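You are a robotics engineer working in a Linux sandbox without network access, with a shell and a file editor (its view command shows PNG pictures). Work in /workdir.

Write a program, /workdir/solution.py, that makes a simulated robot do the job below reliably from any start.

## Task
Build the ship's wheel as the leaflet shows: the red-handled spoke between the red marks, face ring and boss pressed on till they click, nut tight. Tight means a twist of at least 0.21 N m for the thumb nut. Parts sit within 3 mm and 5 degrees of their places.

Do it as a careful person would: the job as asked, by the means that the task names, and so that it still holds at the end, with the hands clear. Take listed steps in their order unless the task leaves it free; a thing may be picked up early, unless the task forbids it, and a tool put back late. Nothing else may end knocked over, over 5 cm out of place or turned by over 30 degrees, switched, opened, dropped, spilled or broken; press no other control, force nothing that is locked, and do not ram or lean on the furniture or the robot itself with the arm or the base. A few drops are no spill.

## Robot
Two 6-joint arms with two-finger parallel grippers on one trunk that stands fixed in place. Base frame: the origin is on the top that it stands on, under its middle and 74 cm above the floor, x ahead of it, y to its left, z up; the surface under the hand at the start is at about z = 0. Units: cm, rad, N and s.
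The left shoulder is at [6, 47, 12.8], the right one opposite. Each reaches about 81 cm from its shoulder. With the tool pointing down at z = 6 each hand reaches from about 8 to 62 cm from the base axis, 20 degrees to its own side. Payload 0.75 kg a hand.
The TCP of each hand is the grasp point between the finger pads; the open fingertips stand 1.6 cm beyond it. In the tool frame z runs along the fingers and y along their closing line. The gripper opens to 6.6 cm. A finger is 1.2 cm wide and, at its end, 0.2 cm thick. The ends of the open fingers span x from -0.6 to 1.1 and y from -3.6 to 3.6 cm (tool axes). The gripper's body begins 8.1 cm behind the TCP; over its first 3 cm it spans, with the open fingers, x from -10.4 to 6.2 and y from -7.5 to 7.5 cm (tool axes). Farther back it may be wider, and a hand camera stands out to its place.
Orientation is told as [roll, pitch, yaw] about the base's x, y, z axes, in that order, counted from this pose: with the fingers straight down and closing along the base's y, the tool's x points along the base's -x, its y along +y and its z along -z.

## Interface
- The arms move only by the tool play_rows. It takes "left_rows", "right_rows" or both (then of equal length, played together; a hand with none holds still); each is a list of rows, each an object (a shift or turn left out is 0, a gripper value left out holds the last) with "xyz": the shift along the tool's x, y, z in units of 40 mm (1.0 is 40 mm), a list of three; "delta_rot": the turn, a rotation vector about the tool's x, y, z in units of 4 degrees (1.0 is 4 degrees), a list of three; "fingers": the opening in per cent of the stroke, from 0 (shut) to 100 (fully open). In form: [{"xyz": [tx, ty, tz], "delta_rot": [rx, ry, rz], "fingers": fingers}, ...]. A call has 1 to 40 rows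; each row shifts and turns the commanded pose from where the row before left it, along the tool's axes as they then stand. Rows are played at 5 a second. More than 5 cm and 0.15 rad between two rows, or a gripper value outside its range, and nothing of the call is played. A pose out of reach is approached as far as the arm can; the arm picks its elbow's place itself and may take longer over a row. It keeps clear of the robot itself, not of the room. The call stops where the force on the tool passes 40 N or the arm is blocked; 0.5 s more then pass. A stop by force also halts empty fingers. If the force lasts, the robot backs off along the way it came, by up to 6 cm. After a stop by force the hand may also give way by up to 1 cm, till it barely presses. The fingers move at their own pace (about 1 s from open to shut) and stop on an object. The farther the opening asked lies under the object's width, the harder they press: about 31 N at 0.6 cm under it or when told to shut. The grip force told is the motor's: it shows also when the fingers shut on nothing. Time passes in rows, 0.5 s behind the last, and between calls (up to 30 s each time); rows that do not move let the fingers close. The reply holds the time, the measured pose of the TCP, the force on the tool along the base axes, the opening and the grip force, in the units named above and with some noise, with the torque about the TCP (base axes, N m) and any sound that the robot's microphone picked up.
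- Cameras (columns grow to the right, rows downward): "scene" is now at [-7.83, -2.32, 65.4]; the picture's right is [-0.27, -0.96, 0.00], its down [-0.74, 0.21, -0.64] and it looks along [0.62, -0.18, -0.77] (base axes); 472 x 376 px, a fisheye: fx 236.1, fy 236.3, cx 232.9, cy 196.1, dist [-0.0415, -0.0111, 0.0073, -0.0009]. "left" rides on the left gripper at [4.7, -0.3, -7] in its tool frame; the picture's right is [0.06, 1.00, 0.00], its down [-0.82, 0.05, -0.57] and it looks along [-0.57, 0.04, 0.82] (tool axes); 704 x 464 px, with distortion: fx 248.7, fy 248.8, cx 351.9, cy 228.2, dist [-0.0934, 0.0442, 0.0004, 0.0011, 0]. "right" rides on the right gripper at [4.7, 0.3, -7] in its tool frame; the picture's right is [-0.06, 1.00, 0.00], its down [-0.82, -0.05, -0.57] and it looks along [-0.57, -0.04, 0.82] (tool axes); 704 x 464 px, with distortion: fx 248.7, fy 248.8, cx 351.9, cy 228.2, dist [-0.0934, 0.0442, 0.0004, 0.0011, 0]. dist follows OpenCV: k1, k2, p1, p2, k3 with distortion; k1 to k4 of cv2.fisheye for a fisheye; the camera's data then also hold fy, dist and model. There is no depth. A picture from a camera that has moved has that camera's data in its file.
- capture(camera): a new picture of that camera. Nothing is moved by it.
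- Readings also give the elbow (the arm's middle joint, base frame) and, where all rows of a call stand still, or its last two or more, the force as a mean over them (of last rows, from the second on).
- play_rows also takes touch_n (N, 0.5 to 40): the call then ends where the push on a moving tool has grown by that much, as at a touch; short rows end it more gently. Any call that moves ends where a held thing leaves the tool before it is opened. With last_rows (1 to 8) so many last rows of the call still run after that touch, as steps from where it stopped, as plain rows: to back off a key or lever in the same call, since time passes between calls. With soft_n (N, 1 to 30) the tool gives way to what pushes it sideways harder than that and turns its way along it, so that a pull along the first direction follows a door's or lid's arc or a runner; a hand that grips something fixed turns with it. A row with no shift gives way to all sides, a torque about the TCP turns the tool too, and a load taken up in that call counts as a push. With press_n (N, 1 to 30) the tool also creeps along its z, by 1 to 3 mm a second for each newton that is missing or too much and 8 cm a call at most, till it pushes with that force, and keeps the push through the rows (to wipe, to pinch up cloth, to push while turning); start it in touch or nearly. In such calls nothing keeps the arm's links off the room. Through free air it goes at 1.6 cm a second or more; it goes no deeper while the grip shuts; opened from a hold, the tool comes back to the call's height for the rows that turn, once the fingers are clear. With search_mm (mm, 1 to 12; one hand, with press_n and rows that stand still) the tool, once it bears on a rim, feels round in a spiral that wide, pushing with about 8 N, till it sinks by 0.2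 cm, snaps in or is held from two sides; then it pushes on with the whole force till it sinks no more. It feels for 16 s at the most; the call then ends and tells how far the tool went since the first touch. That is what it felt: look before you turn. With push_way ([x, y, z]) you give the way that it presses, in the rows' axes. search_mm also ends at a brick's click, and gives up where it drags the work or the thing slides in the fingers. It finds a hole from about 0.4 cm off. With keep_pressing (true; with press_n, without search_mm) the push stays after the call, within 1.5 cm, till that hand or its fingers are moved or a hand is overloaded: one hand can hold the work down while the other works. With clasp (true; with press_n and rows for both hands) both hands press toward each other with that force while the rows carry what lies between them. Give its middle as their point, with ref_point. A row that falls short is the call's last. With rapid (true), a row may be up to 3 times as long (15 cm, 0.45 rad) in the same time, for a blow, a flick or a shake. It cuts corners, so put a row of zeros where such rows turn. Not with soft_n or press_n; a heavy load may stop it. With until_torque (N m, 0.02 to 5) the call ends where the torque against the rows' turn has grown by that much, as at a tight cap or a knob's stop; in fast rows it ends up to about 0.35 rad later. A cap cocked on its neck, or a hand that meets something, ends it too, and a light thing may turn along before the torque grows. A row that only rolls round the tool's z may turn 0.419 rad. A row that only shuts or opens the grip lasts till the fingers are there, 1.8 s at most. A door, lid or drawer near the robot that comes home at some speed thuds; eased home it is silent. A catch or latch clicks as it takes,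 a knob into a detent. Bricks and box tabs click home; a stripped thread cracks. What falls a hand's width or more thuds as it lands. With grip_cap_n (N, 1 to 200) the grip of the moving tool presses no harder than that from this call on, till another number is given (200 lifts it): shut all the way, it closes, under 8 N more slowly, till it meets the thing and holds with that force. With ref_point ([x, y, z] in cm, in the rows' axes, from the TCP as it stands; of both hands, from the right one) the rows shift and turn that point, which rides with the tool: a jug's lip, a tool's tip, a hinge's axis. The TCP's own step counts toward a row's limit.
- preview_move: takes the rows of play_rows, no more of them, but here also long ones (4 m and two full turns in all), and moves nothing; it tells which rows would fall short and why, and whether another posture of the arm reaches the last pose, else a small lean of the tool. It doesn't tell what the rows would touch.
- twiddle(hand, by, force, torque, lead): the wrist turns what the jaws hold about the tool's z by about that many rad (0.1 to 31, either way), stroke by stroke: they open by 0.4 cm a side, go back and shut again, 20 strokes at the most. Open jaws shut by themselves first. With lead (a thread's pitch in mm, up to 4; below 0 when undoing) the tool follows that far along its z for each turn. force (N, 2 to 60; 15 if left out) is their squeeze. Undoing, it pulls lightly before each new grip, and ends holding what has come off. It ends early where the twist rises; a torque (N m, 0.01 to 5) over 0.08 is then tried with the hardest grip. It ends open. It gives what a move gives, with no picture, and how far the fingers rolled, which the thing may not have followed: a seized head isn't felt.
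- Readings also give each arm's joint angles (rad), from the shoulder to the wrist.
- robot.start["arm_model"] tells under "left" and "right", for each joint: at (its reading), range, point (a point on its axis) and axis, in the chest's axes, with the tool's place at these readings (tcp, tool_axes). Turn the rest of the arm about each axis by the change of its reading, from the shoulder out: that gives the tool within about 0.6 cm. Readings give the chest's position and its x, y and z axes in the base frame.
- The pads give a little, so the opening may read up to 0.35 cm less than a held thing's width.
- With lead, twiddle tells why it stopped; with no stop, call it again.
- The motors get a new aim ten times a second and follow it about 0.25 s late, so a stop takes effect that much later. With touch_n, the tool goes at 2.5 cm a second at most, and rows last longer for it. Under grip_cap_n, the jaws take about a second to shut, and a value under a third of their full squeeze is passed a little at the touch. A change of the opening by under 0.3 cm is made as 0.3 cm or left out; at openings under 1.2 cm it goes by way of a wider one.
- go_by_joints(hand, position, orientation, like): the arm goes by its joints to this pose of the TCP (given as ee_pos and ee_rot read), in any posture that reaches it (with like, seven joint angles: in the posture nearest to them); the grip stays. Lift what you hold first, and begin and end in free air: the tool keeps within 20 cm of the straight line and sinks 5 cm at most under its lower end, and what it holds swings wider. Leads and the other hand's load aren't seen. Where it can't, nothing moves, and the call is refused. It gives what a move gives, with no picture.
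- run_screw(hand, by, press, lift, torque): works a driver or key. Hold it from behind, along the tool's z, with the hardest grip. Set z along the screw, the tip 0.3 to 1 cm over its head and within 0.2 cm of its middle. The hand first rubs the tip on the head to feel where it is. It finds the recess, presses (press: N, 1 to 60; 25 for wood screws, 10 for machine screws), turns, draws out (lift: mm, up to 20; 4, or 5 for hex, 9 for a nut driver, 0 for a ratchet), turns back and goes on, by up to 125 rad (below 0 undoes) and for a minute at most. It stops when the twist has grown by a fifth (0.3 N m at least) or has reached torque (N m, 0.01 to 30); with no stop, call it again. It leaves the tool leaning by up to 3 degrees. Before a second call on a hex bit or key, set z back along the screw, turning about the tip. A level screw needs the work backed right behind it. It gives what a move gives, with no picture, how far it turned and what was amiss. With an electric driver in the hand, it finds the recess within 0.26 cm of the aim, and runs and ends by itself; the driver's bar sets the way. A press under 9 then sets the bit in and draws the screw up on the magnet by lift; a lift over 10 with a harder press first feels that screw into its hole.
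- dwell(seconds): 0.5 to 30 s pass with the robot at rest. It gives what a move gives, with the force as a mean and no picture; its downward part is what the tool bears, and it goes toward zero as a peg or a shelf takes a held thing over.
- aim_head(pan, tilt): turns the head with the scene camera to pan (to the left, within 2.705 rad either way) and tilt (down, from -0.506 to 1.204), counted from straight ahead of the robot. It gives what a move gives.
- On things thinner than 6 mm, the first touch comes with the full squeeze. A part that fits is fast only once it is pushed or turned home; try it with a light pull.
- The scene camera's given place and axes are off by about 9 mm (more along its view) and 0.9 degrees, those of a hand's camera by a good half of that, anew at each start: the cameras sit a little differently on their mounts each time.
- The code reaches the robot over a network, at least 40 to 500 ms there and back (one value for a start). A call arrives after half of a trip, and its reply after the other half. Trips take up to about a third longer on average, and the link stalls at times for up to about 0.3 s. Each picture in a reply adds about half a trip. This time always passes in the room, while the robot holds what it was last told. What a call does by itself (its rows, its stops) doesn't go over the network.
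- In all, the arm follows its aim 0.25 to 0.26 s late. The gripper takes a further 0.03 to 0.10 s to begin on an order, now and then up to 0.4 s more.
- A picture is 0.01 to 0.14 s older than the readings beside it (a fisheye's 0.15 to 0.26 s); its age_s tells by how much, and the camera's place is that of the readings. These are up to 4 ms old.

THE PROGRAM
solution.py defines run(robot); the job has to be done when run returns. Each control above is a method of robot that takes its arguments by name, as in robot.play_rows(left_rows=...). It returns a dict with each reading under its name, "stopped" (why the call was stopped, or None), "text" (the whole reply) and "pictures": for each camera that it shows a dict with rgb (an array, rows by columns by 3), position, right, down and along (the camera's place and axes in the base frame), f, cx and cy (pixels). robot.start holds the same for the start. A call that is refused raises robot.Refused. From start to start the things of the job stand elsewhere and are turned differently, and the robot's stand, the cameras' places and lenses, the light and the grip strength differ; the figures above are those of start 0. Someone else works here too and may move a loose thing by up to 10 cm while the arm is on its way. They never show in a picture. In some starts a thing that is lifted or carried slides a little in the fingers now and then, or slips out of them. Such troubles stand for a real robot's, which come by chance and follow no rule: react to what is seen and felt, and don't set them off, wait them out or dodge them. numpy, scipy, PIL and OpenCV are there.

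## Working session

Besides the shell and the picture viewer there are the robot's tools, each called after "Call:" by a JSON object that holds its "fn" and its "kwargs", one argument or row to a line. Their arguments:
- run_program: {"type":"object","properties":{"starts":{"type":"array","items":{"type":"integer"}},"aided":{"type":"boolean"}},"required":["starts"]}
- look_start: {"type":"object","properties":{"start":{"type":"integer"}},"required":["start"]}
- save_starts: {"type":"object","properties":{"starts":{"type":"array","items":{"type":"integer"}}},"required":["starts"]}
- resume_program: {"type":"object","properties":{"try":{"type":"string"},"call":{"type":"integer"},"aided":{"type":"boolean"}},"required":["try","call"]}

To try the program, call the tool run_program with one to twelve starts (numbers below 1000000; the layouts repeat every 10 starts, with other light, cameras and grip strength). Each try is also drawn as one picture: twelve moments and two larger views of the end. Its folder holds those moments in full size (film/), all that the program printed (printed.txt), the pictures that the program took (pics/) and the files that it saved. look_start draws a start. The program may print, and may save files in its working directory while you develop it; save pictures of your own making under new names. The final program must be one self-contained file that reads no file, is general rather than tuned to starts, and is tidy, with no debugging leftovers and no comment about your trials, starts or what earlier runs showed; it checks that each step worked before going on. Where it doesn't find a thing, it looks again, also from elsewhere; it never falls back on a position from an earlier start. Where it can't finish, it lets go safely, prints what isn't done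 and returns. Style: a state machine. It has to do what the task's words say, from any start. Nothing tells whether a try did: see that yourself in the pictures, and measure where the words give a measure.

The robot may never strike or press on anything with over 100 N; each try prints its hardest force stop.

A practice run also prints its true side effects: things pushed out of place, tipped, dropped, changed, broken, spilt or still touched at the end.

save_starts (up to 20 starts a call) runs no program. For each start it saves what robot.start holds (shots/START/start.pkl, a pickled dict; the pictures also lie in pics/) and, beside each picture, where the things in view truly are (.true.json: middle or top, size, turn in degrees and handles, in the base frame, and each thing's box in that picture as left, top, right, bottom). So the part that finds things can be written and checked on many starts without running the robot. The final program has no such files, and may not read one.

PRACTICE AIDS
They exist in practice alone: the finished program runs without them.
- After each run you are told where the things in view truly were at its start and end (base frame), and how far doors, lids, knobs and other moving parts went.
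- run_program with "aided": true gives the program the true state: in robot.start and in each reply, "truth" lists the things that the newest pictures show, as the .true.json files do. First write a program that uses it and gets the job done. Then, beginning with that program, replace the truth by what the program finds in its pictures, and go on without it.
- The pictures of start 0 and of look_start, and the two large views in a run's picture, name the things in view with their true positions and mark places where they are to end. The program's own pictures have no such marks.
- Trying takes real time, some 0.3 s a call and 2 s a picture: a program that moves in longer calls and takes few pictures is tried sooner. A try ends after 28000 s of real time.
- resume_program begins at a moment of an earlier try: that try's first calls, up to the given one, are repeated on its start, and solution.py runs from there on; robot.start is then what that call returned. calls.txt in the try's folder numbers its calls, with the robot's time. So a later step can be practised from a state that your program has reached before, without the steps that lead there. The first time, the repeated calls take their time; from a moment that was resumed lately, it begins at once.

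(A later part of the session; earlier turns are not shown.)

```bash
cd /workdir; cat dev/debug.py dev/full.py dev/lg.sh dev/lib.py dev/show.py build.py; diff tmp/src_v2/e_arm.py src/e_arm.py
```

```text
import pickle, time, os
np.set_printoptions(precision=3, suppress=True, linewidth=220)
class Spy:
    def __init__(s, robot):
        s.r = robot; s.start = robot.start; s.Refused = robot.Refused; s.n = 0; s.t = robot.start.get('time', 0); s.truth = robot.start.get('truth')
    def __getattr__(s, name):
        def call(**k):
            brief = {a: (len(b) if a.endswith('rows') and isinstance(b, list) else b) for a, b in k.items() if a not in ('like', 'position', 'orientation')}
            try: r = getattr(s.r, name)(**k)
            except s.Refused as e:
                DEBUG.log('REFUSED', name, brief, e); raise
            s.n += 1; s.t = r.get('time', s.t); s.truth = r.get('truth') or s.truth
            if name == 'capture': s.rgb = r['pictures'][k['camera']]
            extra = {a: b for a, b in r.items() if not a.startswith(('left_', 'right_', 'chest', 'head', 'left joints', 'right joints')) and a not in ('time', 'text', 'pictures', 'truth', 'taken') and b is not None}
            h = k.get('hand') or ('left' if 'left_rows' in k else 'right')
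            print(s.n, s.t, name, brief, *([r[h + '_ee_pos'], 'F', r[h + '_ft_force'], 'M', r[h + '_moment'], r[h + '_opening'], r[h + '_grip_force']] if h + '_ee_pos' in r else []), extra or '', file=DEBUG.calls, flush=True)
            extra.pop('stops so far', None)
            if extra: DEBUG.log('   >>', name, str(extra)[:300])
            return r
        return call
class Debug:
    def __init__(s):
        s.f = open('log.txt', 'w'); s.calls = open('mycalls.txt', 'w'); s.les = open('lessons.txt', 'w'); s.k = 0; s.robot = None; os.makedirs('v', exist_ok=True); s.pending = None
    def wrap(s, robot):
        s.robot = Spy(robot); return s.robot
    def log(s, *a):
        print('[%d %.0f v%d]' % (s.robot.n, s.robot.t, s.k), *[np.round(x, 3) if isinstance(x, (float, np.floating)) else x for x in a], file=s.f, flush=True)
    def view(s, arm, view):
        s.flush(); s.k += 1; view.number = s.k; view.fits = []; pic = s.robot.rgb
        cv2.imwrite('v/%03d.jpg' % s.k, pic['rgb'][..., ::-1], [1, 95])
        s.pending = (view, dict({a: b for a, b in pic.items() if a != 'rgb'}, pose=view.pose.copy(), tool=view.tool, hidden=cv2.imencode('.png', view.hidden)[1], side=arm and arm.side, opening=arm and arm.opening, truth=s.robot.truth))
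        s.flush()
    def flush(s):
        if s.pending: pickle.dump(dict(s.pending[1], fits=s.pending[0].fits), open('v/%03d.pkl' % s.pending[0].number, 'wb'))
    def fit(s, view, frame, points, found, name):
        if hasattr(view, 'fits'): view.fits.append((name, frame, view.project(carry(frame, points)).astype(np.float16), found))
    def lesson(s, arm, goal, ways):
        print(s.robot.n, arm.side[0], ways.astype(int), ((goal - arm.joints) * 1000).round(1), (10 * difference(arm.chain.forward(goal), arm.chain.forward(arm.joints))[:3]).round(1), (arm.learnt * 1000).round(0).ravel(), file=s.les, flush=True)
    def spring(s, arm, stopped):
        if not hasattr(s, 'sp'): s.sp = open('spring.txt', 'w')
        a = arm.chain.inverse(arm.aim, arm.joints)
        if a is None or stopped: return
        tau = arm.chain.jacobian(arm.joints).T @ np.r_[np.array(arm.reply[arm.side + '_ft_force']) / 100, arm.reply[arm.side + '_moment']]
        print(s.robot.n, arm.sign, int(arm.aim_known), *np.round(np.r_[a - arm.joints, arm.lead(arm.joints, np.zeros(6)), tau, arm.joints], 5), file=s.sp, flush=True)
    def true(s, name):
        return [t for t in (s.robot.truth or []) if t['name'] == name]
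DEBUG = Debug()
def _mm(six): return np.r_[six[:3] * 10, np.degrees(six[3:])].round(1)
def _brief(part, step=None):
    name = {'boss': 'red boss', 'red-handled spoke': 'red handled spoke'}.get(part.name, part.name); w = DEBUG.true('wheel back')
    T = DEBUG.true(name)
    if name == 'spoke' and w: T = [t for t in T if norm(np.subtract(t['centre'], w[0]['centre'])) < 13 and abs(wrap(np.radians(t['yaw'] - w[0]['yaw']) - bearing((step or DEBUG.job.step).place[:, 0]))) < .35]
    return ' '.join('T%s %d/%d' % (np.round(np.array(t['centre']) - ([*w[0]['centre'][:2], 0] if w and name != 'wheel back' else 0), 1).tolist(), t['yaw'], t['tilt']) for t in T)
def _state(job, state):
    DEBUG.job = job; DEBUG.log('==', state.__name__, job.part.name if job.steps else '', len(job.steps), job.arm.side)
DEBUG.mm, DEBUG.brief, DEBUG.state = _mm, _brief, _state
def _trouble(job, trouble):
    DEBUG.log('!! TROUBLE', trouble)
    try:
        r = job.robot.r.capture(camera='scene'); DEBUG.robot.n += 1
        cv2.imwrite('v/%03d_scene.jpg' % DEBUG.k, r['pictures']['scene']['rgb'][..., ::-1], [1, 95])
        name = {'boss': 'red boss', 'red-handled spoke': 'red handled spoke'}.get(job.part.name, job.part.name)
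        DEBUG.log('   truth', [(t['centre'], t['yaw'], t['tilt']) for t in r.get('truth') or [] if t['name'] in (name, 'wheel back')])
    except Exception as e: DEBUG.log('   no scene', e)
DEBUG.trouble = _trouble
def run(robot):
    job = Job(DEBUG.wrap(robot))
    try: job.run()
    finally: DEBUG.flush()
#!/bin/bash
# lg.sh RUN FROM TO : log lines between two views
awk -v a=$2 -v b=$3 '{match($0,/v[0-9]+\]/); v=substr($0,RSTART+1,RLENGTH-2)+0; if(RSTART&&v>=a&&v<=b) print}' /workdir/runs/${1/_/_start}/log.txt | grep -v -E "${4:-wheel 0|slid\?}" | cut -c1-190
import glob, pickle, time
text=''.join(open(f).read() for f in sorted(glob.glob('/workdir/src/*.py')))
exec(compile(text,'src','exec'))
np.set_printoptions(precision=2, suppress=True, linewidth=200)
class _D:
    def fit(s, view, frame, points, found, name):
        if hasattr(view,'fits'): view.fits.append((name, frame, view.project(carry(frame, points)), found))
    def log(s,*a): print(*a)
DEBUG=_D()
def load(run,n):
    run=glob.glob(f'/workdir/runs/{run.replace("_","_start")}')[0]
    d=pickle.load(open(f'{run}/v/{n:03d}.pkl','rb')); d['rgb']=cv2.imread(f'{run}/v/{n:03d}.jpg')[...,::-1]
    v=View(d); v.pose=d['pose']; v.tool=d['tool']; v.hidden=cv2.imdecode(d['hidden'],0); v.fits=[]; v.truth=d['truth']; v.old=d['fits']; v.rgb=d['rgb']; v.opening=d['opening']; v.side=d['side']
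    return v
def draw(v, items, S=1, crop=None):
    im=cv2.resize(np.ascontiguousarray(v.rgb[...,::-1]),None,fx=S,fy=S,interpolation=cv2.INTER_CUBIC)
    for shape,frame in items:
        o=shape.outline(carry(inv(frame),v.eye))
        for p in v.project(carry(frame,o[:,:3])): cv2.circle(im,tuple((((p+.5)*S-.5)*16).astype(int)),10,(0,255,0),-1,cv2.LINE_AA,4)
    if crop is not None:
        x,y,h=(np.array(crop)*S).astype(int); im=np.pad(im,((h,h),(h,h),(0,0)))[y:y+2*h,x:x+2*h]
    return im
def tile(ims,c):
    H=max(i.shape[0] for i in ims); W=max(i.shape[1] for i in ims); M=np.zeros(((len(ims)+c-1)//c*H,c*W,3),np.uint8)
    for k,i in enumerate(ims): M[k//c*H:k//c*H+i.shape[0],k%c*W:k%c*W+i.shape[1]]=i
    cv2.imwrite('/workdir/tmp/m.png',M)
def true_spokes(v):
    return [(t['name'],level(np.array(t['centre'])-2.55*heading(np.radians(t['yaw']+90)),np.radians(t['yaw']+90))) for t in v.truth if 'spoke' in t['name']]
import re
def logged(run,what,part=''):
    out=[]; state=''
    for l in open(glob.glob('/workdir/runs/'+run.replace('_','_start'))[0]+'/log.txt'):
        m=re.match(r'\[\d+ \d+ v(\d+)\] (.*)',l)
        if not m: continue
        if m[2].startswith('== '): state=m[2]
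        if m[2].startswith(what) and part in state: out.append(int(m[1]))
    return sorted(set(out))
class Plot:
    C=dict(r=(0,0,255),m=(255,0,255),b=(255,0,0),g=(0,160,0),k=(0,0,0),c=(200,200,0),y=(0,170,255))
    def __init__(s,title,xr,yr,step=.1,W=440):
        s.im=np.full((W,W,3),255,np.uint8); s.xr,s.yr,s.W=xr,yr,W
        for x in np.arange(np.ceil(xr[0]/step)*step,xr[1],step): cv2.line(s.im,s.p(x,yr[0]),s.p(x,yr[1]),(220,220,220)); cv2.putText(s.im,'%.1f'%x,(s.p(x,0)[0]-8,W-3),0,.33,0)
        for y in np.arange(np.ceil(yr[0]/step)*step,yr[1],step): cv2.line(s.im,s.p(xr[0],y),s.p(xr[1],y),(220,220,220)); cv2.putText(s.im,'%.1f'%y,(0,s.p(0,y)[1]),0,.33,0)
        cv2.putText(s.im,title,(40,14),0,.5,0)
    def p(s,x,y): return int((x-s.xr[0])/(s.xr[1]-s.xr[0])*s.W), int(s.W-(y-s.yr[0])/(s.yr[1]-s.yr[0])*s.W)
    def plot(s,x,y,mk='o',color='k',ms=3):
        if np.isfinite(x+y): cv2.circle(s.im,s.p(x,y),2,s.C[color],-1) if mk=='o' else cv2.drawMarker(s.im,s.p(x,y),s.C[color],{'s':3,'^':5,'x':1}[mk],6)
"""show.py RUN N [N ...] [-s scale] [-c cols] [-p]: views with their last fits"""
import sys, pickle, cv2, numpy as np, glob
a=sys.argv[1:]; opt={'-s':'1','-c':'2','-f':'3'}
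for k in list(opt):
    if k in a: i=a.index(k); opt[k]=a[i+1]; del a[i:i+2]
run=glob.glob(f'/workdir/runs/{a[0]}*')[0] if '_' not in a[0] else glob.glob(f'/workdir/runs/{a[0].replace("_","_start")}')[0]
S=float(opt['-s']); ims=[]
for n in a[1:]:
    im=cv2.imread(f'{run}/v/{int(n):03d}.jpg'); d=pickle.load(open(f'{run}/v/{int(n):03d}.pkl','rb'))
    im=cv2.resize((255*(im/255.)**.8).astype(np.uint8),None,fx=S,fy=S,interpolation=cv2.INTER_CUBIC if S>1 else cv2.INTER_AREA)
    best={}
    for name,fr,uv,found in d['fits']:
        key=(name,)+tuple(np.round(fr[:2,3]/2.5))
        if key not in best or found.mean()>=best[key][1].mean()-.03: best[key]=(uv,found)
    for uv,found in sorted(best.values(),key=lambda b:-b[1].mean())[:int(opt['-f'])]:
        for p,f in zip(uv.astype(float),found): cv2.circle(im,tuple((((p+.5)*S-.5)*16).astype(int)),10,(0,255,0) if f else (255,0,255),-1,cv2.LINE_AA,4)
    cv2.putText(im,n,(3,14),0,.5,(255,0,255),1); ims.append(im)
c=int(opt['-c']); H=max(i.shape[0] for i in ims); W=max(i.shape[1] for i in ims); M=np.zeros(((len(ims)+c-1)//c*H,c*W,3),np.uint8)
for k,i in enumerate(ims): M[k//c*H:k//c*H+i.shape[0],k%c*W:k%c*W+i.shape[1]]=i
cv2.imwrite('/workdir/tmp/m.png',M)
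"""build.py [dev file ...]: with files, a practice build; without, the final one."""
import sys, glob, re
text = ''.join(open(f).read() for f in sorted(glob.glob('/workdir/src/*.py')))
if len(sys.argv) > 1:
    text += '\n\n' + open('/workdir/dev/debug.py').read()
    for f in sys.argv[1:]: text += '\n\n' + open('/workdir/dev/' + f).read()
else:
    text = ''.join(l for l in text.splitlines(True) if not l.rstrip().endswith('#DBG'))
    assert 'DEBUG' not in text
compile(text, 'solution.py', 'exec')
open('/workdir/solution.py', 'w').write(text)
print(len(text.splitlines()), 'lines')
286c286
<         """Goes to a pose by way of the given height."""
---
>         """Goes to a pose by way of the given height. The hand needs room to turn, so it doesn't turn far out."""
289,290c289,293
<         over = lifted(goal, height)
<         self.move(*([over] if self.solve(over) is not None else []), goal)
---
>         now, over = self.tool, lifted(goal, height)
>         way = [over]
>         if min(now[1, 3] * self.sign, over[1, 3] * self.sign) > 41 and norm(difference(over, now)[3:]) > 0.3:
>             way[:0] = [shifted(end, (0, 40 * self.sign - end[1, 3], 0)) for end in (now, over)]
>         self.move(*[frame for frame in way if self.solve(frame) is not None], goal)
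```

```bash
cd /workdir; cat src/a_geometry.py src/d_parts.py
```

```text
"""Builds the ship's wheel: spokes, face ring, hub plate, thumb nut and boss.

The parts are found by fitting models of their edges to the pictures. The same fits calibrate each
arm and its camera. A state machine takes the leaflet's steps in order and checks each of them.
Lengths are in cm, angles in rad; a pose is a 4 x 4 matrix, in the base frame unless named otherwise.
"""
from copy import copy
from dataclasses import dataclass
from functools import cached_property

import cv2
import numpy as np
from numpy.linalg import inv, norm
from scipy.optimize import least_squares
from scipy.spatial.transform import Rotation

PI = np.pi
UP = np.array([0.0, 0.0, 1.0])
DOWNWARD = np.diag([-1.0, 1.0, -1.0])


class Trouble(Exception):
    """A step did not go as planned."""


class PartLost(Trouble):
    """The part to be taken is not where it was thought to be."""


class WheelLost(Trouble):
    """The wheel is not where it was."""


# ---------------------------------------------------------------- geometry

def pose(position=(0, 0, 0), rotation=np.eye(3)):
    result = np.eye(4)
    result[:3, :3], result[:3, 3] = rotation, position
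    return result


def turn(vector):
    return cv2.Rodrigues(np.array(vector, float))[0]


def turn_z(angle):
    return turn([0, 0, angle])


def turn_vector(rotation):
    return Rotation.from_matrix(rotation).as_rotvec()


def nudge(six):
    return pose(six[:3], turn(six[3:6]))


def shifted(frame, shift):
    return pose(shift) @ frame


def lifted(frame, height):
    return shifted(frame, max(0, height - frame[2, 3]) * UP)


def difference(goal, now):
    """Shift and turn, along the base axes, that lead from one pose to another."""
    return np.r_[goal[:3, 3] - now[:3, 3], turn_vector(goal[:3, :3] @ now[:3, :3].T)]


def offset(place, frame):
    """Shift and turn of a frame from a place, along the place's axes."""
    away = inv(place) @ frame
    return np.r_[away[:3, 3], turn_vector(away[:3, :3])]


def carry(frame, points):
    return np.asarray(points) @ frame[:3, :3].T + frame[:3, 3]


def unit(vectors):
    return vectors / np.maximum(norm(vectors, axis=-1, keepdims=True), 1e-9)


def heading(angle):
    return np.array([np.cos(angle), np.sin(angle), 0.0])


def bearing(vector):
    return np.arctan2(vector[1], vector[0])


def wrap(angle, period=2 * PI):
    return (angle + period / 2) % period - period / 2


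def turn_between(start, end):
    axis = np.cross(start, end)
    return turn(unit(axis) * np.arctan2(norm(axis), np.dot(start, end)))


def level(position, yaw=0.0):
    return pose(position, turn_z(yaw))


def levelled(frame):
    return level(frame[:3, 3], bearing(frame[:, 0]))


def tilt(frame):
    return np.arccos(np.clip(frame[2, 2], -1, 1))


def tool_axes(yaw, pitch=0.0):
    """Fingers down, the camera looking along yaw; a positive pitch makes it look more steeply down."""
    return turn_z(yaw) @ turn([0, pitch, 0]) @ DOWNWARD


def slopes(function, at, step=1e-4):
    value = function(at)
    return value, np.array([(function(at + step * e) - value) / step for e in np.eye(len(at))]).T


# ---------------------------------------------------------------- finding the parts

class Part:
    """A kind of thing: its shape, and the colours that it shows at given points (probes).

    It is looked for at the given heights, by the edges at the height of its face, on a grid of that cell.
    least is the share of its outline that has to be found.
    """
    DOUBT = (1, 1, 1, 0.05, 0.05, 0.001)
    SIDES = [pose()]
    LEANS = [pose(rotation=turn(0.25 * heading(k * PI / 3))) for k in range(6)]
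    SWINGS = np.arange(-4, 5) * 0.1
    YAWS = (0,)

    def __init__(self, name, shape, probes, face, heights=(0.6, 4), cell=0.15, least=0.55):
        self.name, self.shape, self.probes = name, shape, probes
        self.face, self.heights, self.cell, self.least = face, heights, cell, least

    def looks_right(self, view, frame):
        """Whether the colours are right, as far as they are in sight."""
        seen = [(test, view.colours(carry(frame, points))) for points, test in self.probes]
        return all(len(colours) == 0 or test(colours).mean() > 0.45 for test, colours in seen)

    def shows_colours(self, view, frame):
        return all(len(view.colours(carry(frame, points))) > len(points) / 3 for points, _ in self.probes)

    def confirms(self, view, fit):
        return fit.good(self.least) and -0.6 < fit.pose[2, 3] < 9 and self.looks_right(view, fit.pose)

    def fit(self, view, guesses, reach):
        return best_fit(view, self.shape, guesses, self.DOUBT, reach)

    def locate(self, view, guess, reach):
        """Fits the part about a guess whose distance and tilt are in doubt."""
        def about(frames):
            return self.fit(view, [shifted(frame, farther * unit(frame[:3, 3] - view.eye))
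                                   for frame in frames for farther in (0, -0.5, 0.5, -1, 1)], reach)

        fit = max((about([guess @ side]) for side in self.SIDES), key=Fit.merit)
        for frames in ([levelled(fit.pose)], [levelled(guess) @ side @ lean for side in self.SIDES for lean in self.LEANS]):
            if frames and fit.good(0.25) and not fit.good(0.8):
                other = about(frames)
                fit = other if other.merit() > 1.07 * fit.merit() else fit
        return fit

    def in_fingers(self, view, tool, held, play):
        """Fits the part in the fingers; where it doesn't look as before, it is searched for as if it had slid."""
        fit = fit_outline(view, self.shape, tool @ held, play)
        if fit.good(0.85):
            return fit
        slid = [tool @ pose((0, 0, 1 + drop), turn([0, angle, 0])) @ pose((0, 0, -1)) @ held
                for drop in (0, -0.4, 0.4) for angle in self.SWINGS]
        other = self.fit(view, slid, 30)
        between_fingers = abs((inv(tool) @ other.pose - held)[1, 3]) < 0.3
        if DEBUG: DEBUG.log("  slid?", fit.quality, other.quality, DEBUG.mm(offset(fit.pose, other.pose)))  #DBG
        return other if between_fingers and other.merit() > 1.15 * fit.merit() and other.good() else fit

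    def sweep(self, view, middle, half, height, count):
        """The places on a level plane at which the picture looks most like this part."""
        plane = pose((middle[0], middle[1], height + self.face))
        colours, seen, places = view.laid_onto(plane, half, self.cell)
        border = int(10 / self.cell) + 2
        size = len(seen)
        maps = np.pad(edge_maps(colours) * seen, ((0, 0), (border, border), (border, border)))
        shades = [np.pad(cv2.GaussianBlur((test(colours) * seen).astype(np.float32), (0, 0), 1), border)
                  for _, test in self.probes]
        outline = self.shape.outline(np.array([0.5, 0, 500]))
        outline = outline[np.abs(outline[:, 2] - self.face) < 0.35]
        outline = outline[::1 + len(outline) // 70]

        def mean_at(layers, points):
            cells = (points[:, :2] / self.cell).round().astype(int) + border
            return sum(layer[y:y + size, x:x + size] for layer, (x, y) in zip(layers, cells)) / len(cells)

        best, yaws = np.zeros((size, size), np.float32), np.zeros((size, size))
        for yaw in self.YAWS:
            turned = level((0, 0, 0), yaw)
            edges = moved(turned, outline)
            score = 2 * mean_at([maps[b] for b in direction_bins(np.cross(edges[:, 3:], UP))], edges)
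            for shade, (points, _) in zip(shades, self.probes):
                score += mean_at([shade] * len(points), carry(turned, points)) / len(shades)
            yaws[score > best], best = yaw, np.maximum(best, score)
        found = []
        for _ in range(count):
            cell = np.unravel_index(best.argmax(), best.shape)
            found.append(level(carry(plane, places[cell]) - self.face * UP, yaws[cell]))
            best[norm(places - places[cell], axis=-1) < 1.2] = 0
        return found

    def find_all(self, view, middle, half, wanted):
        """Fits of the parts of this kind that lie about the middle, in places that are wanted."""
        fits = []
        for height in self.heights:
            guesses = []
            for guess in self.sweep(view, middle, half, height, 40):
                if (len(guesses) < 4 and wanted(guess) and self.looks_right(view, guess)
                        and not any(self.overlap(guess, other) for other in guesses)):
                    guesses.append(guess)
            fits += [fit for fit in (self.locate(view, guess, 6) for guess in guesses)
                     if self.confirms(view, fit) and self.shows_colours(view, fit.pose) and wanted(fit.pose)]
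            if any(fit.good(0.75) for fit in fits):
                break
        return fits

    def overlap(self, one, other):
        return norm((one - other)[:2, 3]) < self.shape.radius


class Spoke(Part):
    DOUBT = (1, 1, 1, 0.001, 0.05, 0.1)
    SIDES = [pose(), level((5.2, 0, 0), PI)]
    LEANS = [nudge((0, 0, 0, 0, slope, 0)) for slope in (0.2, -0.2, 0.4, -0.4)]
    YAWS = np.arange(0, 2 * PI, 0.07)

    def __init__(self, name, handle_colour):
        shank, handle = (line_edge((start, 0, 0.3), (end, 0, 0.3), 6)[:, :3] for start, end in ((-4, 4.6), (5, 9)))
        super().__init__(name, SPOKE_SHAPE, [(shank, is_spoke_wood), (handle, handle_colour)], 0, (2.3, 0.9, 4))

    def overlap(self, one, other):
        middle = carry(inv(one) @ other, (2.6, 0, 0))
        return abs(middle[0] - 2.6) < 8 and abs(middle[1]) < 0.9 and abs(one[:3, 0] @ other[:3, 0]) > 0.97


class Boss(Part):
    """A dome's outline doesn't show how it leans."""
    DOUBT = (1, 1, 1, 0.003, 0.003, 0.001)
    LEANS, SWINGS = [], [0]


class Ring(Part):
    """The ring's edges lie close together, so its eyelets are found first."""
    DOUBT = (1, 1, 1, 0.1, 0.1, 0.2)

    def locate(self, view, guess, reach):
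        return self.fit(view, [guess], reach)

    def fit(self, view, guesses, reach):
        guess, cell = guesses[0], 0.06
        plane = guess @ pose(EYELETS[0][2] * UP)
        colours, seen, places = view.laid_onto(plane, 11, cell)
        radius = np.hypot(*np.mgrid[-12:13, -12:13]) * cell
        pattern = -1.5 * (radius < 0.27) + ((radius > 0.33) & (radius < 0.53)) - 0.3 * (radius > 0.61)
        match = np.pad(cv2.matchTemplate(np.log(colours[..., 1] + 20), pattern.astype(np.float32),
                                         cv2.TM_CCOEFF_NORMED), 12) * seen
        peaks = (match > 0.5) & (match == cv2.dilate(match, np.ones((15, 15))))
        peaks &= np.abs(norm(places, axis=-1) - WheelShape.PIN_CIRCLE) < 1.3
        spots, strengths = places[peaks], match[peaks] ** 3
        if len(spots) < 2:
            return Fit(guess)
        angles = bearing(spots.T)
        agreement = (np.abs(wrap(angles - angles[:, None], PI / 2)) < 0.2) * strengths
        yaw = wrap(angles[agreement.sum(1).argmax()], PI / 2)
        guess = guess @ level((0, 0, 0), yaw)
        near = [(np.abs(wrap(angles - yaw - k * PI / 2)) < 0.2) * strengths for k in range(4)]
        eyelets = [eyelet for eyelet, weights in zip(EYELETS, near) if weights.any()]
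        pixels = view.project(carry(plane, [spots[weights.argmax()] for weights in near if weights.any()]))
        if len(eyelets) < 2:
            return Fit(guess)
        change = least_squares(lambda six: np.r_[2 * (view.project(carry(guess @ nudge(six), eyelets)) - pixels).ravel(),
                                                 six / self.DOUBT], np.zeros(6), loss="soft_l1").x
        return fit_outline(view, self.shape, guess @ nudge(change), self.DOUBT, (2, 2, 2))


SPOKE = Spoke("spoke", is_spoke_wood)
RED_SPOKE = Spoke("red-handled spoke", is_red)
RING = Ring("face ring", RING_SHAPE, [(circle(8.5, 1.2), is_dark_wood)], 1.1, (1.2, 3.6), cell=0.25)
PLATE = Part("hub plate", PLATE_SHAPE, [(circle(1.6, 1, 12), is_brass)], 0.95)
NUT = Part("thumb nut", NUT_SHAPE, [(circle(0.95, 1, 12), is_grey)], 1, cell=0.1)
BOSS = Boss("boss", BOSS_SHAPE, [(circle(0.7, 1.55, 12), is_red)], 0.9, cell=0.12, least=0.75)


class Wheel(Part):
    """The wheel back, with what has been put on it."""
    MARKS = np.array([(x, y, 3.25) for x in (7.8, 8.5, 9.1) for y in (-1.7, -1.1, 1.1, 1.7)]
                     + [(x, 0, 3.0) for x in (11, 12, 13)])

    def __init__(self, parts=()):
        super().__init__("wheel back", WheelShape(parts), [(circle(8.5, 3.25), is_dark_wood), (circle(5.2, 2.3), is_blue)],
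                         3.25, cell=0.3)

    def follow(self, view, guess):
        """Fits the wheel near where it was."""
        spread = (1, 1, 1, 0.05, 0.05, 0.05)
        fit = fit_outline(view, self.shape, guess, spread)
        if fit.good(0.7):
            return fit
        return max(fit, best_fit(view, self.shape, [guess], spread, 20), key=lambda one: one.quality)

    def find(self, view, middle, yaw=None):
        """Fits the wheel wherever it lies about the middle; the red marks or the red handle tell its turn."""
        middle = self.sweep(view, middle, 16, 0, 1)[0][:3, 3]
        guesses = [level(middle + height * UP, yaw) for yaw in np.arange(9) * PI / 36 for height in (-1.2, 0, 1.2)]
        fits = [fit_outline(view, self.shape, guess, (2, 2, 2, 0.1, 0.1, 0.1), (10, 8, 6, 4, 3, 2))
                for guess in search_outline(view, self.shape, guesses, 12, 4)]
        frame = max(fits, key=lambda one: one.quality, default=Fit(guesses[0])).pose
        turns = [frame @ level((0, 0, 0), k * PI / 4) for k in range(8)]
        red = [is_red(view.colours(carry(one, self.MARKS))).sum() for one in turns]
        if max(red) >= 2:
            return self.follow(view, turns[np.argmax(red)])
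        if yaw is not None:
            return self.follow(view, min(turns, key=lambda one: abs(wrap(bearing(one[:, 0]) - yaw))))
        return Fit(frame)
```

```bash
cd /workdir; cat src/b_view.py src/c_models.py
```

```text
# ---------------------------------------------------------------- colours

def tints(colours):
    """The logarithms of red over green and of green over blue."""
    logs = np.log(colours + 12)
    return logs[..., 0] - logs[..., 1], logs[..., 1] - logs[..., 2]


def is_glaring(colours):
    return colours[..., 0] > 240


def is_red(colours):
    red, yellow = tints(colours)
    return red - yellow > np.where(is_glaring(colours), 0.15, np.where(red > 0.5, 0.45, np.inf))


def is_dark_wood(colours):
    return tints(colours)[0] > 0.17


def is_spoke_wood(colours):
    """Redder than the pale wood of the rack or, in a glare, yellower."""
    red, yellow = tints(colours)
    return ((red > 0.33) | (is_glaring(colours) & (yellow > 0.34))) & ~is_red(colours)


def is_blue(colours):
    return tints(colours)[1] < -0.1


def is_brass(colours):
    return (tints(colours)[1] > 0.42) | is_glaring(colours)


def is_grey(colours):
    return np.hypot(*tints(colours)) < 0.25


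def without_cast(image):
    """Takes the camera's colour cast out of a picture, going by what is nearly grey in it."""
    colours = image[::4, ::4].reshape(-1, 3)
    grey = colours[is_grey(colours) & (colours.min(1) > 70) & (colours.max(1) < 240)]
    return image * np.median(grey[:, :1] / grey, axis=0) if len(grey) > 100 else image


# ---------------------------------------------------------------- pictures

class View:
    """A picture with its lens, its camera's pose and a mask of what is hidden in it."""

    def __init__(self, picture):
        self.image = without_cast(cv2.GaussianBlur(picture["rgb"].astype(np.float32), (0, 0), 0.7))
        self.size = np.array(self.image.shape[1::-1])
        self.focus = np.array([picture["f"], picture.get("fy", picture["f"])])
        self.centre = np.array([picture["cx"], picture["cy"]])
        self.dist = np.array(picture.get("dist", np.zeros(5)), float)
        self.fisheye = picture.get("model") == "fisheye"
        axes = np.array([picture["right"], picture["down"], picture["along"]]).T
        self.pose = pose(picture["position"], Rotation.from_matrix(axes).as_matrix())
        self.hidden = np.zeros(self.image.shape[:2], np.uint8)
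        self.tool = None

    @property
    def eye(self):
        return self.pose[:3, 3]

    @cached_property
    def edges(self):
        return edge_maps(self.image)

    def project(self, points):
        local = (points - self.eye) @ self.pose[:3, :3]
        flat = np.clip(local[..., :2] / np.maximum(local[..., 2:], 0.05), -8, 8)
        r2, k = (flat ** 2).sum(-1, keepdims=True), self.dist
        if self.fisheye:
            radius = np.sqrt(r2) + 1e-9
            angle = np.arctan(radius)
            bent = flat * angle * np.polyval([k[3], k[2], k[1], k[0], 1], angle ** 2) / radius
        else:
            x, y = flat[..., :1], flat[..., 1:]
            bent = flat * (1 + r2 * (k[0] + r2 * (k[1] + r2 * k[4])))
            bent += np.concatenate([2 * k[2] * x * y + k[3] * (r2 + 2 * x * x),
                                    2 * k[3] * x * y + k[2] * (r2 + 2 * y * y)], -1)
        return bent * self.focus + self.centre

    def ray(self, pixel):
        """The direction in which a pixel looks."""
        flat = ((np.asarray(pixel, float) - self.centre) / self.focus).reshape(1, 1, 2)
        if self.fisheye:
            flat = cv2.fisheye.undistortPoints(flat, np.eye(3), self.dist)
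        else:
            flat = cv2.undistortPointsIter(flat, np.eye(3), self.dist, None, None, (3, 30, 1e-8))
        return self.pose[:3, :3] @ unit(np.r_[flat.ravel(), 1])

    def sample(self, pixels, image=None):
        grid = np.clip(pixels, -9, 9999).reshape(len(pixels), -1, 2).astype(np.float32)
        values = cv2.remap(self.image if image is None else image, grid, None, cv2.INTER_LINEAR,
                           borderMode=cv2.BORDER_REPLICATE)
        return values.reshape(pixels.shape[:-1] + values.shape[2:])

    def shows(self, pixels):
        inside = np.all((pixels > 2) & (pixels < self.size - 3), -1)
        return inside & (self.sample(pixels, self.hidden) == 0)

    def colours(self, points):
        """The colours at those of the points that are in sight."""
        pixels = self.project(np.reshape(points, (-1, 3)))
        return self.sample(pixels)[self.shows(pixels)]

    def hide(self, pixels, margin=3):
        corners = np.clip(pixels, -5000, 5000).round().astype(np.int32)
        cv2.fillPoly(self.hidden, [corners], 255)
        cv2.polylines(self.hidden, [corners], True, 255, 2 * margin + 1)

    def without(self, shape, frame):
        """The view with a turned shape masked, so that its edges are not taken for those of another."""
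        masked, count = copy(self), 48 if shape.radius > 5 else 16
        masked.hidden = self.hidden.copy()
        circles = [self.project(carry(frame @ shape.lathe, circle(r, z, count))) for r, z in shape.section]
        for one, other in zip(circles[:-1], circles[1:]):
            for i in range(count):
                masked.hide(np.array([one[i - 1], one[i], other[i], other[i - 1]]), 2)
        return masked

    def laid_onto(self, frame, half, cell):
        """The picture laid onto the x-y plane of a frame: colours, what is in sight, and the cells' places there."""
        steps = np.arange(-half, half + cell / 2, cell)
        places = np.stack([*np.meshgrid(steps, steps), np.zeros((len(steps),) * 2)], -1)
        pixels = self.project(carry(frame, places))
        return self.sample(pixels), self.shows(pixels), places

    def place_edges(self, frame, outline):
        """Pixels and normals of an outline (rows of point and tangent) that stands at frame."""
        pixels = self.project(carry(frame, outline[:, :3]))
        along = unit(self.project(carry(frame, outline[:, :3] + 0.01 * outline[:, 3:])) - pixels)
        return pixels, along[:, ::-1] * [1, -1]

    def find_edges(self, pixels, normals, reach, darker_ahead=False):
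        """The likeliest edge on each normal: its pixel and its contrast."""
        steps = np.arange(-reach - 1.5, reach + 1.6, 0.5)
        line = pixels[:, None] + steps[:, None] * normals[:, None]
        beside = 1.2 * normals[:, None, ::-1] * [1, -1]
        colour = (self.sample(line - beside) + self.sample(line) + self.sample(line + beside)) / 3
        change = (colour[:, 3:-1] - colour[:, 1:-3] + colour[:, 4:] - colour[:, :-4]) / 3
        steps = steps[2:-2]
        strength = np.sqrt((change ** 2).mean(-1) + 3 * change.var(-1))
        if darker_ahead:
            strength *= change.sum(-1) < 0
        contrast = strength / (colour[:, 2:-2].mean(-1) + 30)
        peaks = (strength[:, 1:-1] >= strength[:, 2:]) & (strength[:, 1:-1] > strength[:, :-2])
        score = peaks * np.sqrt(contrast[:, 1:-1]) * np.exp(-0.75 * (steps[1:-1] / reach) ** 2)
        each, best = np.arange(len(pixels)), score.argmax(1) + 1
        before, top, after = (strength[each, best + i] for i in (-1, 0, 1))
        shift = steps[best] + 0.5 * np.clip(0.5 * (before - after) / np.minimum(before - 2 * top + after, -1e-6),
                                            -0.5, 0.5)
        return pixels + shift[:, None] * normals, contrast[each, best] * (score.max(1) > 0)


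class Fit:
    """A model's pose in a picture, the share of its outline found there, and the count of points in sight."""

    def __init__(self, frame, quality=0.0, count=0):
        self.pose, self.quality, self.count = frame, quality, count

    def good(self, quality=0.6, count=25):
        return self.quality >= quality and self.count >= count

    def merit(self):
        return self.quality * np.sqrt(self.count)


def edge_weights(contrast, misses, reach):
    return np.minimum(contrast / 0.08, 1) * (contrast > 0.015) / (1 + (misses / (0.3 * reach)) ** 2) ** 2


def fit_outline(view, model, guess, spread, reaches=(7, 5, 3, 2, 2)):
    """Moves a model onto the picture's edges. spread is the doubt of the guess, along its own axes."""
    frame, firmness = guess, 1 / np.asarray(spread, float) ** 2
    for reach in reaches:
        outline = model.outline(carry(inv(frame), view.eye))
        pixels, normals = view.place_edges(frame, outline)
        seen = view.shows(pixels)
        if seen.sum() < 8:
            return Fit(guess)
        points, normals = outline[seen, :3], normals[seen]
        targets, contrast = view.find_edges(pixels[seen], normals, reach)
        for _ in range(3):
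            misses, by_shift = slopes(
                lambda shift: ((view.project(carry(frame, points + shift)) - targets) * normals).sum(1), np.zeros(3))
            slope = np.c_[by_shift, np.cross(points, by_shift)]
            weights = edge_weights(contrast, misses, reach)
            frame = frame @ nudge(-np.linalg.solve(slope.T @ (slope * weights[:, None]) + np.diag(firmness),
                                                   slope.T @ (weights * misses) + firmness * offset(guess, frame)))
    found = (np.abs(misses) < 0.9) & (contrast > 0.02)
    if DEBUG: DEBUG.fit(view, frame, points, found, type(model).__name__)  #DBG
    return Fit(frame, found.mean(), len(found))


def edge_maps(image):
    """For each of eight directions, how clearly an edge with that normal passes each pixel (about 0 to 1)."""
    level = np.log(cv2.GaussianBlur(image, (0, 0), 0.8) + 25)
    gx, gy = cv2.Sobel(level, -1, 1, 0) / 8, cv2.Sobel(level, -1, 0, 1) / 8
    xx, xy, yy = (4 * (a * b).mean(2) - 3 * a.mean(2) * b.mean(2) for a, b in ((gx, gx), (gx, gy), (gy, gy)))
    across = [np.minimum(np.sqrt(np.abs(c * c * xx + 2 * c * s * xy + s * s * yy)) / 0.06, 1).astype(np.float32)
              for c, s, _ in map(heading, np.arange(8) * PI / 8)]
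    return np.array([cv2.GaussianBlur(across[i] - 0.7 * across[(i + 4) % 8], (0, 0), 1.3) for i in range(8)])


def direction_bins(normals):
    return np.round(bearing(normals.T) / PI * 8).astype(int) % 8


def search_outline(view, model, guesses, reach, keep=1):
    """Slides each guess across the picture by up to reach pixels; gives those that meet the most edges."""
    maps = np.pad(view.edges * (view.hidden == 0), ((0, 0), (reach, reach), (reach, reach)))
    results = []
    for guess in guesses:
        outline = model.outline(carry(inv(guess), view.eye))
        pixels, normals = view.place_edges(guess, outline[::1 + len(outline) // 250])
        seen = np.all((pixels > 0) & (pixels < view.size - 1), -1)
        if seen.sum() < 8:
            continue
        score = sum(maps[b, y:y + 2 * reach + 1:2, x:x + 2 * reach + 1:2]
                    for b, (x, y) in zip(direction_bins(normals[seen]), pixels[seen].round().astype(int)))
        row, column = np.unravel_index(score.argmax(), score.shape)
        middle = pixels[seen].mean(0)
        start, end = view.ray(middle), view.ray(middle + [2 * column - reach, 2 * row - reach])
        swung = pose(view.eye, turn_between(start, end)) @ pose(-view.eye) @ guess
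        results.append((score.max() / len(pixels), pose(swung[:3, 3], guess[:3, :3])))
    return [frame for _, frame in sorted(results, key=lambda result: -result[0])[:keep]]


def best_fit(view, model, guesses, spread, reach, keep=3):
    """Searches about the guesses, then fits the most promising of them."""
    fits = [fit_outline(view, model, frame, spread, (4, 3, 2, 2))
            for frame in search_outline(view, model, guesses, reach, keep)]
    return max(fits, key=Fit.merit, default=Fit(guesses[0]))


# ---------------------------------------------------------------- shapes

def line_edge(start, end, count):
    start, end = np.array(start, float), np.array(end, float)
    shares = np.arange(1, count + 1)[:, None] / (count + 1)
    return np.c_[start + shares * (end - start), np.tile(unit(end - start), (count, 1))]


def arc_edge(radius, height, count, start=0.0, end=2 * PI, middle=(0, 0)):
    angles = start + (end - start) * (np.arange(count) + 0.5) / count
    cos, sin = np.cos(angles), np.sin(angles)
    return np.c_[middle[0] + radius * cos, middle[1] + radius * sin, np.full(count, height), -sin, cos, 0 * cos]


def circle(radius, height, count=24):
    return arc_edge(radius, height, count)[:, :3]


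def moved(frame, outline):
    return np.c_[carry(frame, outline[:, :3]), outline[:, 3:] @ frame[:3, :3].T]


def unobstructed(outline, eye, filled, distances):
    """The part of an outline from which the way to the eye is free."""
    ways = outline[:, None, :3] + distances[:, None] * unit(eye - outline[:, :3])[:, None]
    return outline[~filled(ways).any(1)]


class Turned:
    """A shape turned about the z of its lathe frame, given by its section (radius, height).

    Its outline is made of its creases (circles), the given further edges and, where it is smooth, its silhouette.
    """
    CELL = 0.02

    def __init__(self, section, creases, spacing, smooth=False, further=(), lathe=np.eye(4)):
        self.section, self.lathe = np.array(section, float), lathe
        self.radius, self.height = self.section.max(0)
        self.fixed = np.vstack([arc_edge(r, z, max(12, int(2 * PI * r / spacing))) for r, z in creases] + list(further))
        solid = np.zeros((int(self.height / self.CELL) + 9, int(self.radius / self.CELL) + 9), np.uint8)
        both_sides = np.vstack([self.section, self.section[::-1] * [-1, 1]]) if smooth else self.section
        cv2.fillPoly(solid, [(both_sides / self.CELL + [0, 4]).round().astype(np.int32)], 1)
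        self.solid = cv2.erode(solid, np.ones((5, 5), np.uint8)).astype(bool)
        self.skin = np.zeros((0, 4))
        for start, end in zip(self.section[:-1], self.section[1:]):
            if smooth and end[1] > start[1]:
                count = max(1, round(norm(end - start) / spacing))
                places = start + (np.arange(count)[:, None] + 0.5) / count * (end - start)
                normals = np.tile(unit(end - start)[::-1] * [1, -1], (count, 1))
                self.skin = np.vstack([self.skin, np.c_[places, normals]])

    def filled(self, points):
        points = carry(inv(self.lathe), points)
        rows = np.clip(points[..., 2] / self.CELL + 4.5, 0, len(self.solid) - 1)
        columns = np.minimum(np.hypot(points[..., 0], points[..., 1]) / self.CELL + 0.5, self.solid.shape[1] - 1)
        return self.solid[rows.astype(int), columns.astype(int)]

    def outline(self, eye):
        edges, spot = [self.fixed], carry(inv(self.lathe), eye)
        r, z, outward, upward = self.skin.T
        cosine = (r + upward / outward * (z - spot[2])) / max(norm(spot[:2]), 1e-6)
        for side in (1, -1):
            angles = bearing(spot) + side * np.arccos(np.clip(cosine, -1, 1))
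            points = np.c_[r * np.cos(angles), r * np.sin(angles), z]
            normals = np.c_[outward * np.cos(angles), outward * np.sin(angles), upward]
            edges.append(np.c_[points, unit(np.cross(normals, spot - points))][np.abs(cosine) < 1])
        return unobstructed(moved(self.lathe, np.vstack(edges)), eye, self.filled, np.geomspace(0.08, 3, 16))


class Dome(Turned):
    """A convex turned shape without creases: its outline is its silhouette."""

    def __init__(self, section):
        super().__init__(section, section[1:2], 0.2, smooth=True)
        self.cloud = np.vstack([circle(r, z, 48) for r, z in section])

    def outline(self, eye):
        towards = unit(self.cloud.mean(0) - eye)
        outward = circle(1, 0, 64) @ turn_between(-UP, towards).T
        rays = (self.cloud - eye) / ((self.cloud - eye) @ towards)[:, None]
        return np.c_[self.cloud[(rays @ outward.T).argmax(0)], np.cross(outward, towards)]


class WheelShape:
    """The wheel back and the parts (shape, place) that are on it; x runs along the slot between the red marks.

    The edges of the parts that centre themselves count as the wheel's. The spokes have play, so they only hide edges.
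    """
    OUTER, INNER, HUB, POST, BASE, SLOT = 9.6, 7.43, 3.0, 1.2, 10.0, 0.65
    TOP, SLOT_FLOOR, FLOOR, STUD_TOP, PIN_TOP, PIN_CIRCLE = 3.25, 2.07, 1.13, 6.0, 4.1, 8.52
    PITCH = PI / 4
    PIN = Turned([(0, 0), (0.285, 0), (0.285, 0.7), (0.2, 0.85), (0, 0.85)], [(0.285, 0)], 0.15, smooth=True)
    STUD = Turned([(0, 0), (0.4, 0), (0.4, 2.55), (0.3, 2.7), (0, 2.7)], [(0.4, 0), (0.3, 2.7)], 0.2, smooth=True)

    def __init__(self, parts=()):
        half = self.PITCH / 2
        edges = [arc_edge(self.INNER, self.FLOOR, 10, -half, half), arc_edge(self.HUB, self.FLOOR, 4, -half, half),
                 arc_edge(self.HUB, self.TOP, 3, half - 0.1, half + 0.1),
                 arc_edge(self.HUB, self.SLOT_FLOOR, 3, -0.15, 0.15),
                 arc_edge(self.POST, self.TOP + 0.07, 3, -half, half), arc_edge(self.BASE, -0.1, 5, -half, half)]
        for radius in () if any(shape is RING_SHAPE for shape, _ in parts) else (self.OUTER, self.INNER):
            gap = np.arcsin((self.SLOT + 0.15) / radius)
            edges += [arc_edge(radius, self.TOP, 12, gap, self.PITCH - gap),
                      arc_edge(radius, self.SLOT_FLOOR, 2, -0.04, 0.04)]
        for y in (self.SLOT, -self.SLOT):
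            edges += [line_edge((self.INNER, y, self.TOP), (self.OUTER, y, self.TOP), 7),
                      line_edge((self.INNER, y, self.SLOT_FLOOR), (self.OUTER, y, self.SLOT_FLOOR), 4),
                      line_edge((1.6, y, self.TOP), (self.HUB - 0.1, y, self.TOP), 4)]
        self.fixed = np.vstack([moved(level((0, 0, 0), k * self.PITCH), np.vstack(edges)) for k in range(8)])
        pins = [self.PIN_CIRCLE * heading(half + k * PI / 2) + self.TOP * UP for k in range(4)]
        self.pieces = [(self.PIN, pose(pin)) for pin in pins] + [(self.STUD, pose((0, 0, 3.3)))]
        self.pieces += [(shape, place) for shape, place in parts if shape is not SPOKE_SHAPE]
        self.spokes = [(shape, place) for shape, place in parts if shape is SPOKE_SHAPE]
        self.recent = (np.full(3, np.inf), None)

    def filled(self, points):
        radius = np.hypot(points[..., 0], points[..., 1])
        aside = np.abs(radius * np.sin(wrap(np.arctan2(points[..., 1], points[..., 0]), self.PITCH)))
        raised = (radius < self.HUB - 0.03) | ((radius > self.INNER + 0.03) & (radius < self.OUTER - 0.03))
        slotted = (aside < self.SLOT + 0.03) & (radius > self.POST - 0.03)
        floor = np.where(radius < self.BASE - 0.03, self.FLOOR, -1)
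        result = points[..., 2] < np.where(raised, np.where(slotted, self.SLOT_FLOOR, self.TOP), floor)
        for shape, place in self.pieces + self.spokes:
            result |= shape.filled(carry(inv(place), points))
        return result

    def outline(self, eye):
        if norm(eye - self.recent[0]) > 0.3:
            edges = [moved(place, shape.outline(carry(inv(place), eye))[::3 if shape in (PLATE_SHAPE, NUT_SHAPE) else 1])
                     for shape, place in self.pieces]
            distances = np.r_[0.1, 0.2, np.arange(0.35, 6, 0.3)]
            self.recent = (eye, unobstructed(np.vstack([self.fixed] + edges), eye, self.filled, distances))
        return self.recent[1]


EYELETS = [WheelShape.PIN_CIRCLE * heading(k * PI / 2) + 1.27 * UP for k in range(4)]
SPOKE_SHAPE = Turned(
    [(0, 0), (0.54, 0), (0.56, 1.95), (0.72, 2.23), (0.71, 2.46), (0.51, 2.79), (0.6, 3.34), (0.72, 4.03),
     (0.58, 4.86), (0.51, 5.35), (0.73, 5.68), (0.72, 5.81), (0.55, 6.09), (0.56, 8.75), (0.73, 8.75), (0.73, 9.11),
     (0.45, 9.55), (0.57, 10.34), (0.68, 11.31), (0.73, 12.06), (0.64, 12.8), (0.36, 13.26), (0, 13.26)],
    [(0.54, 0), (0.73, 8.75), (0.36, 13.26)], 0.15, smooth=True, lathe=pose((-4.03, 0, 0), turn([0, PI / 2, 0])))
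RING_SHAPE = Turned(
    [(7.4, 0), (9.6, 0), (9.6, 0.9), (9.3, 1.2), (7.7, 1.2), (7.4, 0.9), (7.4, 0)],
    [(9.6, 0), (7.4, 0), (9.6, 0.9), (7.4, 0.9), (9.3, 1.2), (7.7, 1.2)], 0.6,
    further=[arc_edge(radius, eyelet[2], 10, middle=eyelet) for eyelet in EYELETS for radius in (0.335, 0.575)])
PLATE_SHAPE = Turned([(0.445, 0), (2.8, 0), (2.8, 0.78), (2.6, 1), (0.445, 1), (0.445, 0)],
                     [(2.8, 0), (2.8, 0.78), (2.6, 1), (0.445, 1), (0.445, 0)], 0.15)
NUT_SHAPE = Turned([(0.4, 0), (1.48, 0), (1.48, 1), (0.4, 1), (0.4, 0)],
                   [(1.48, 0), (1.48, 1), (0.4, 1), (0.4, 0)], 0.12)
BOSS_SHAPE = Dome([(0, 0), (1.29, 0), (1.29, 0.91), (1.13, 1.25), (0.89, 1.5), (0.45, 1.65), (0, 1.7)])
```

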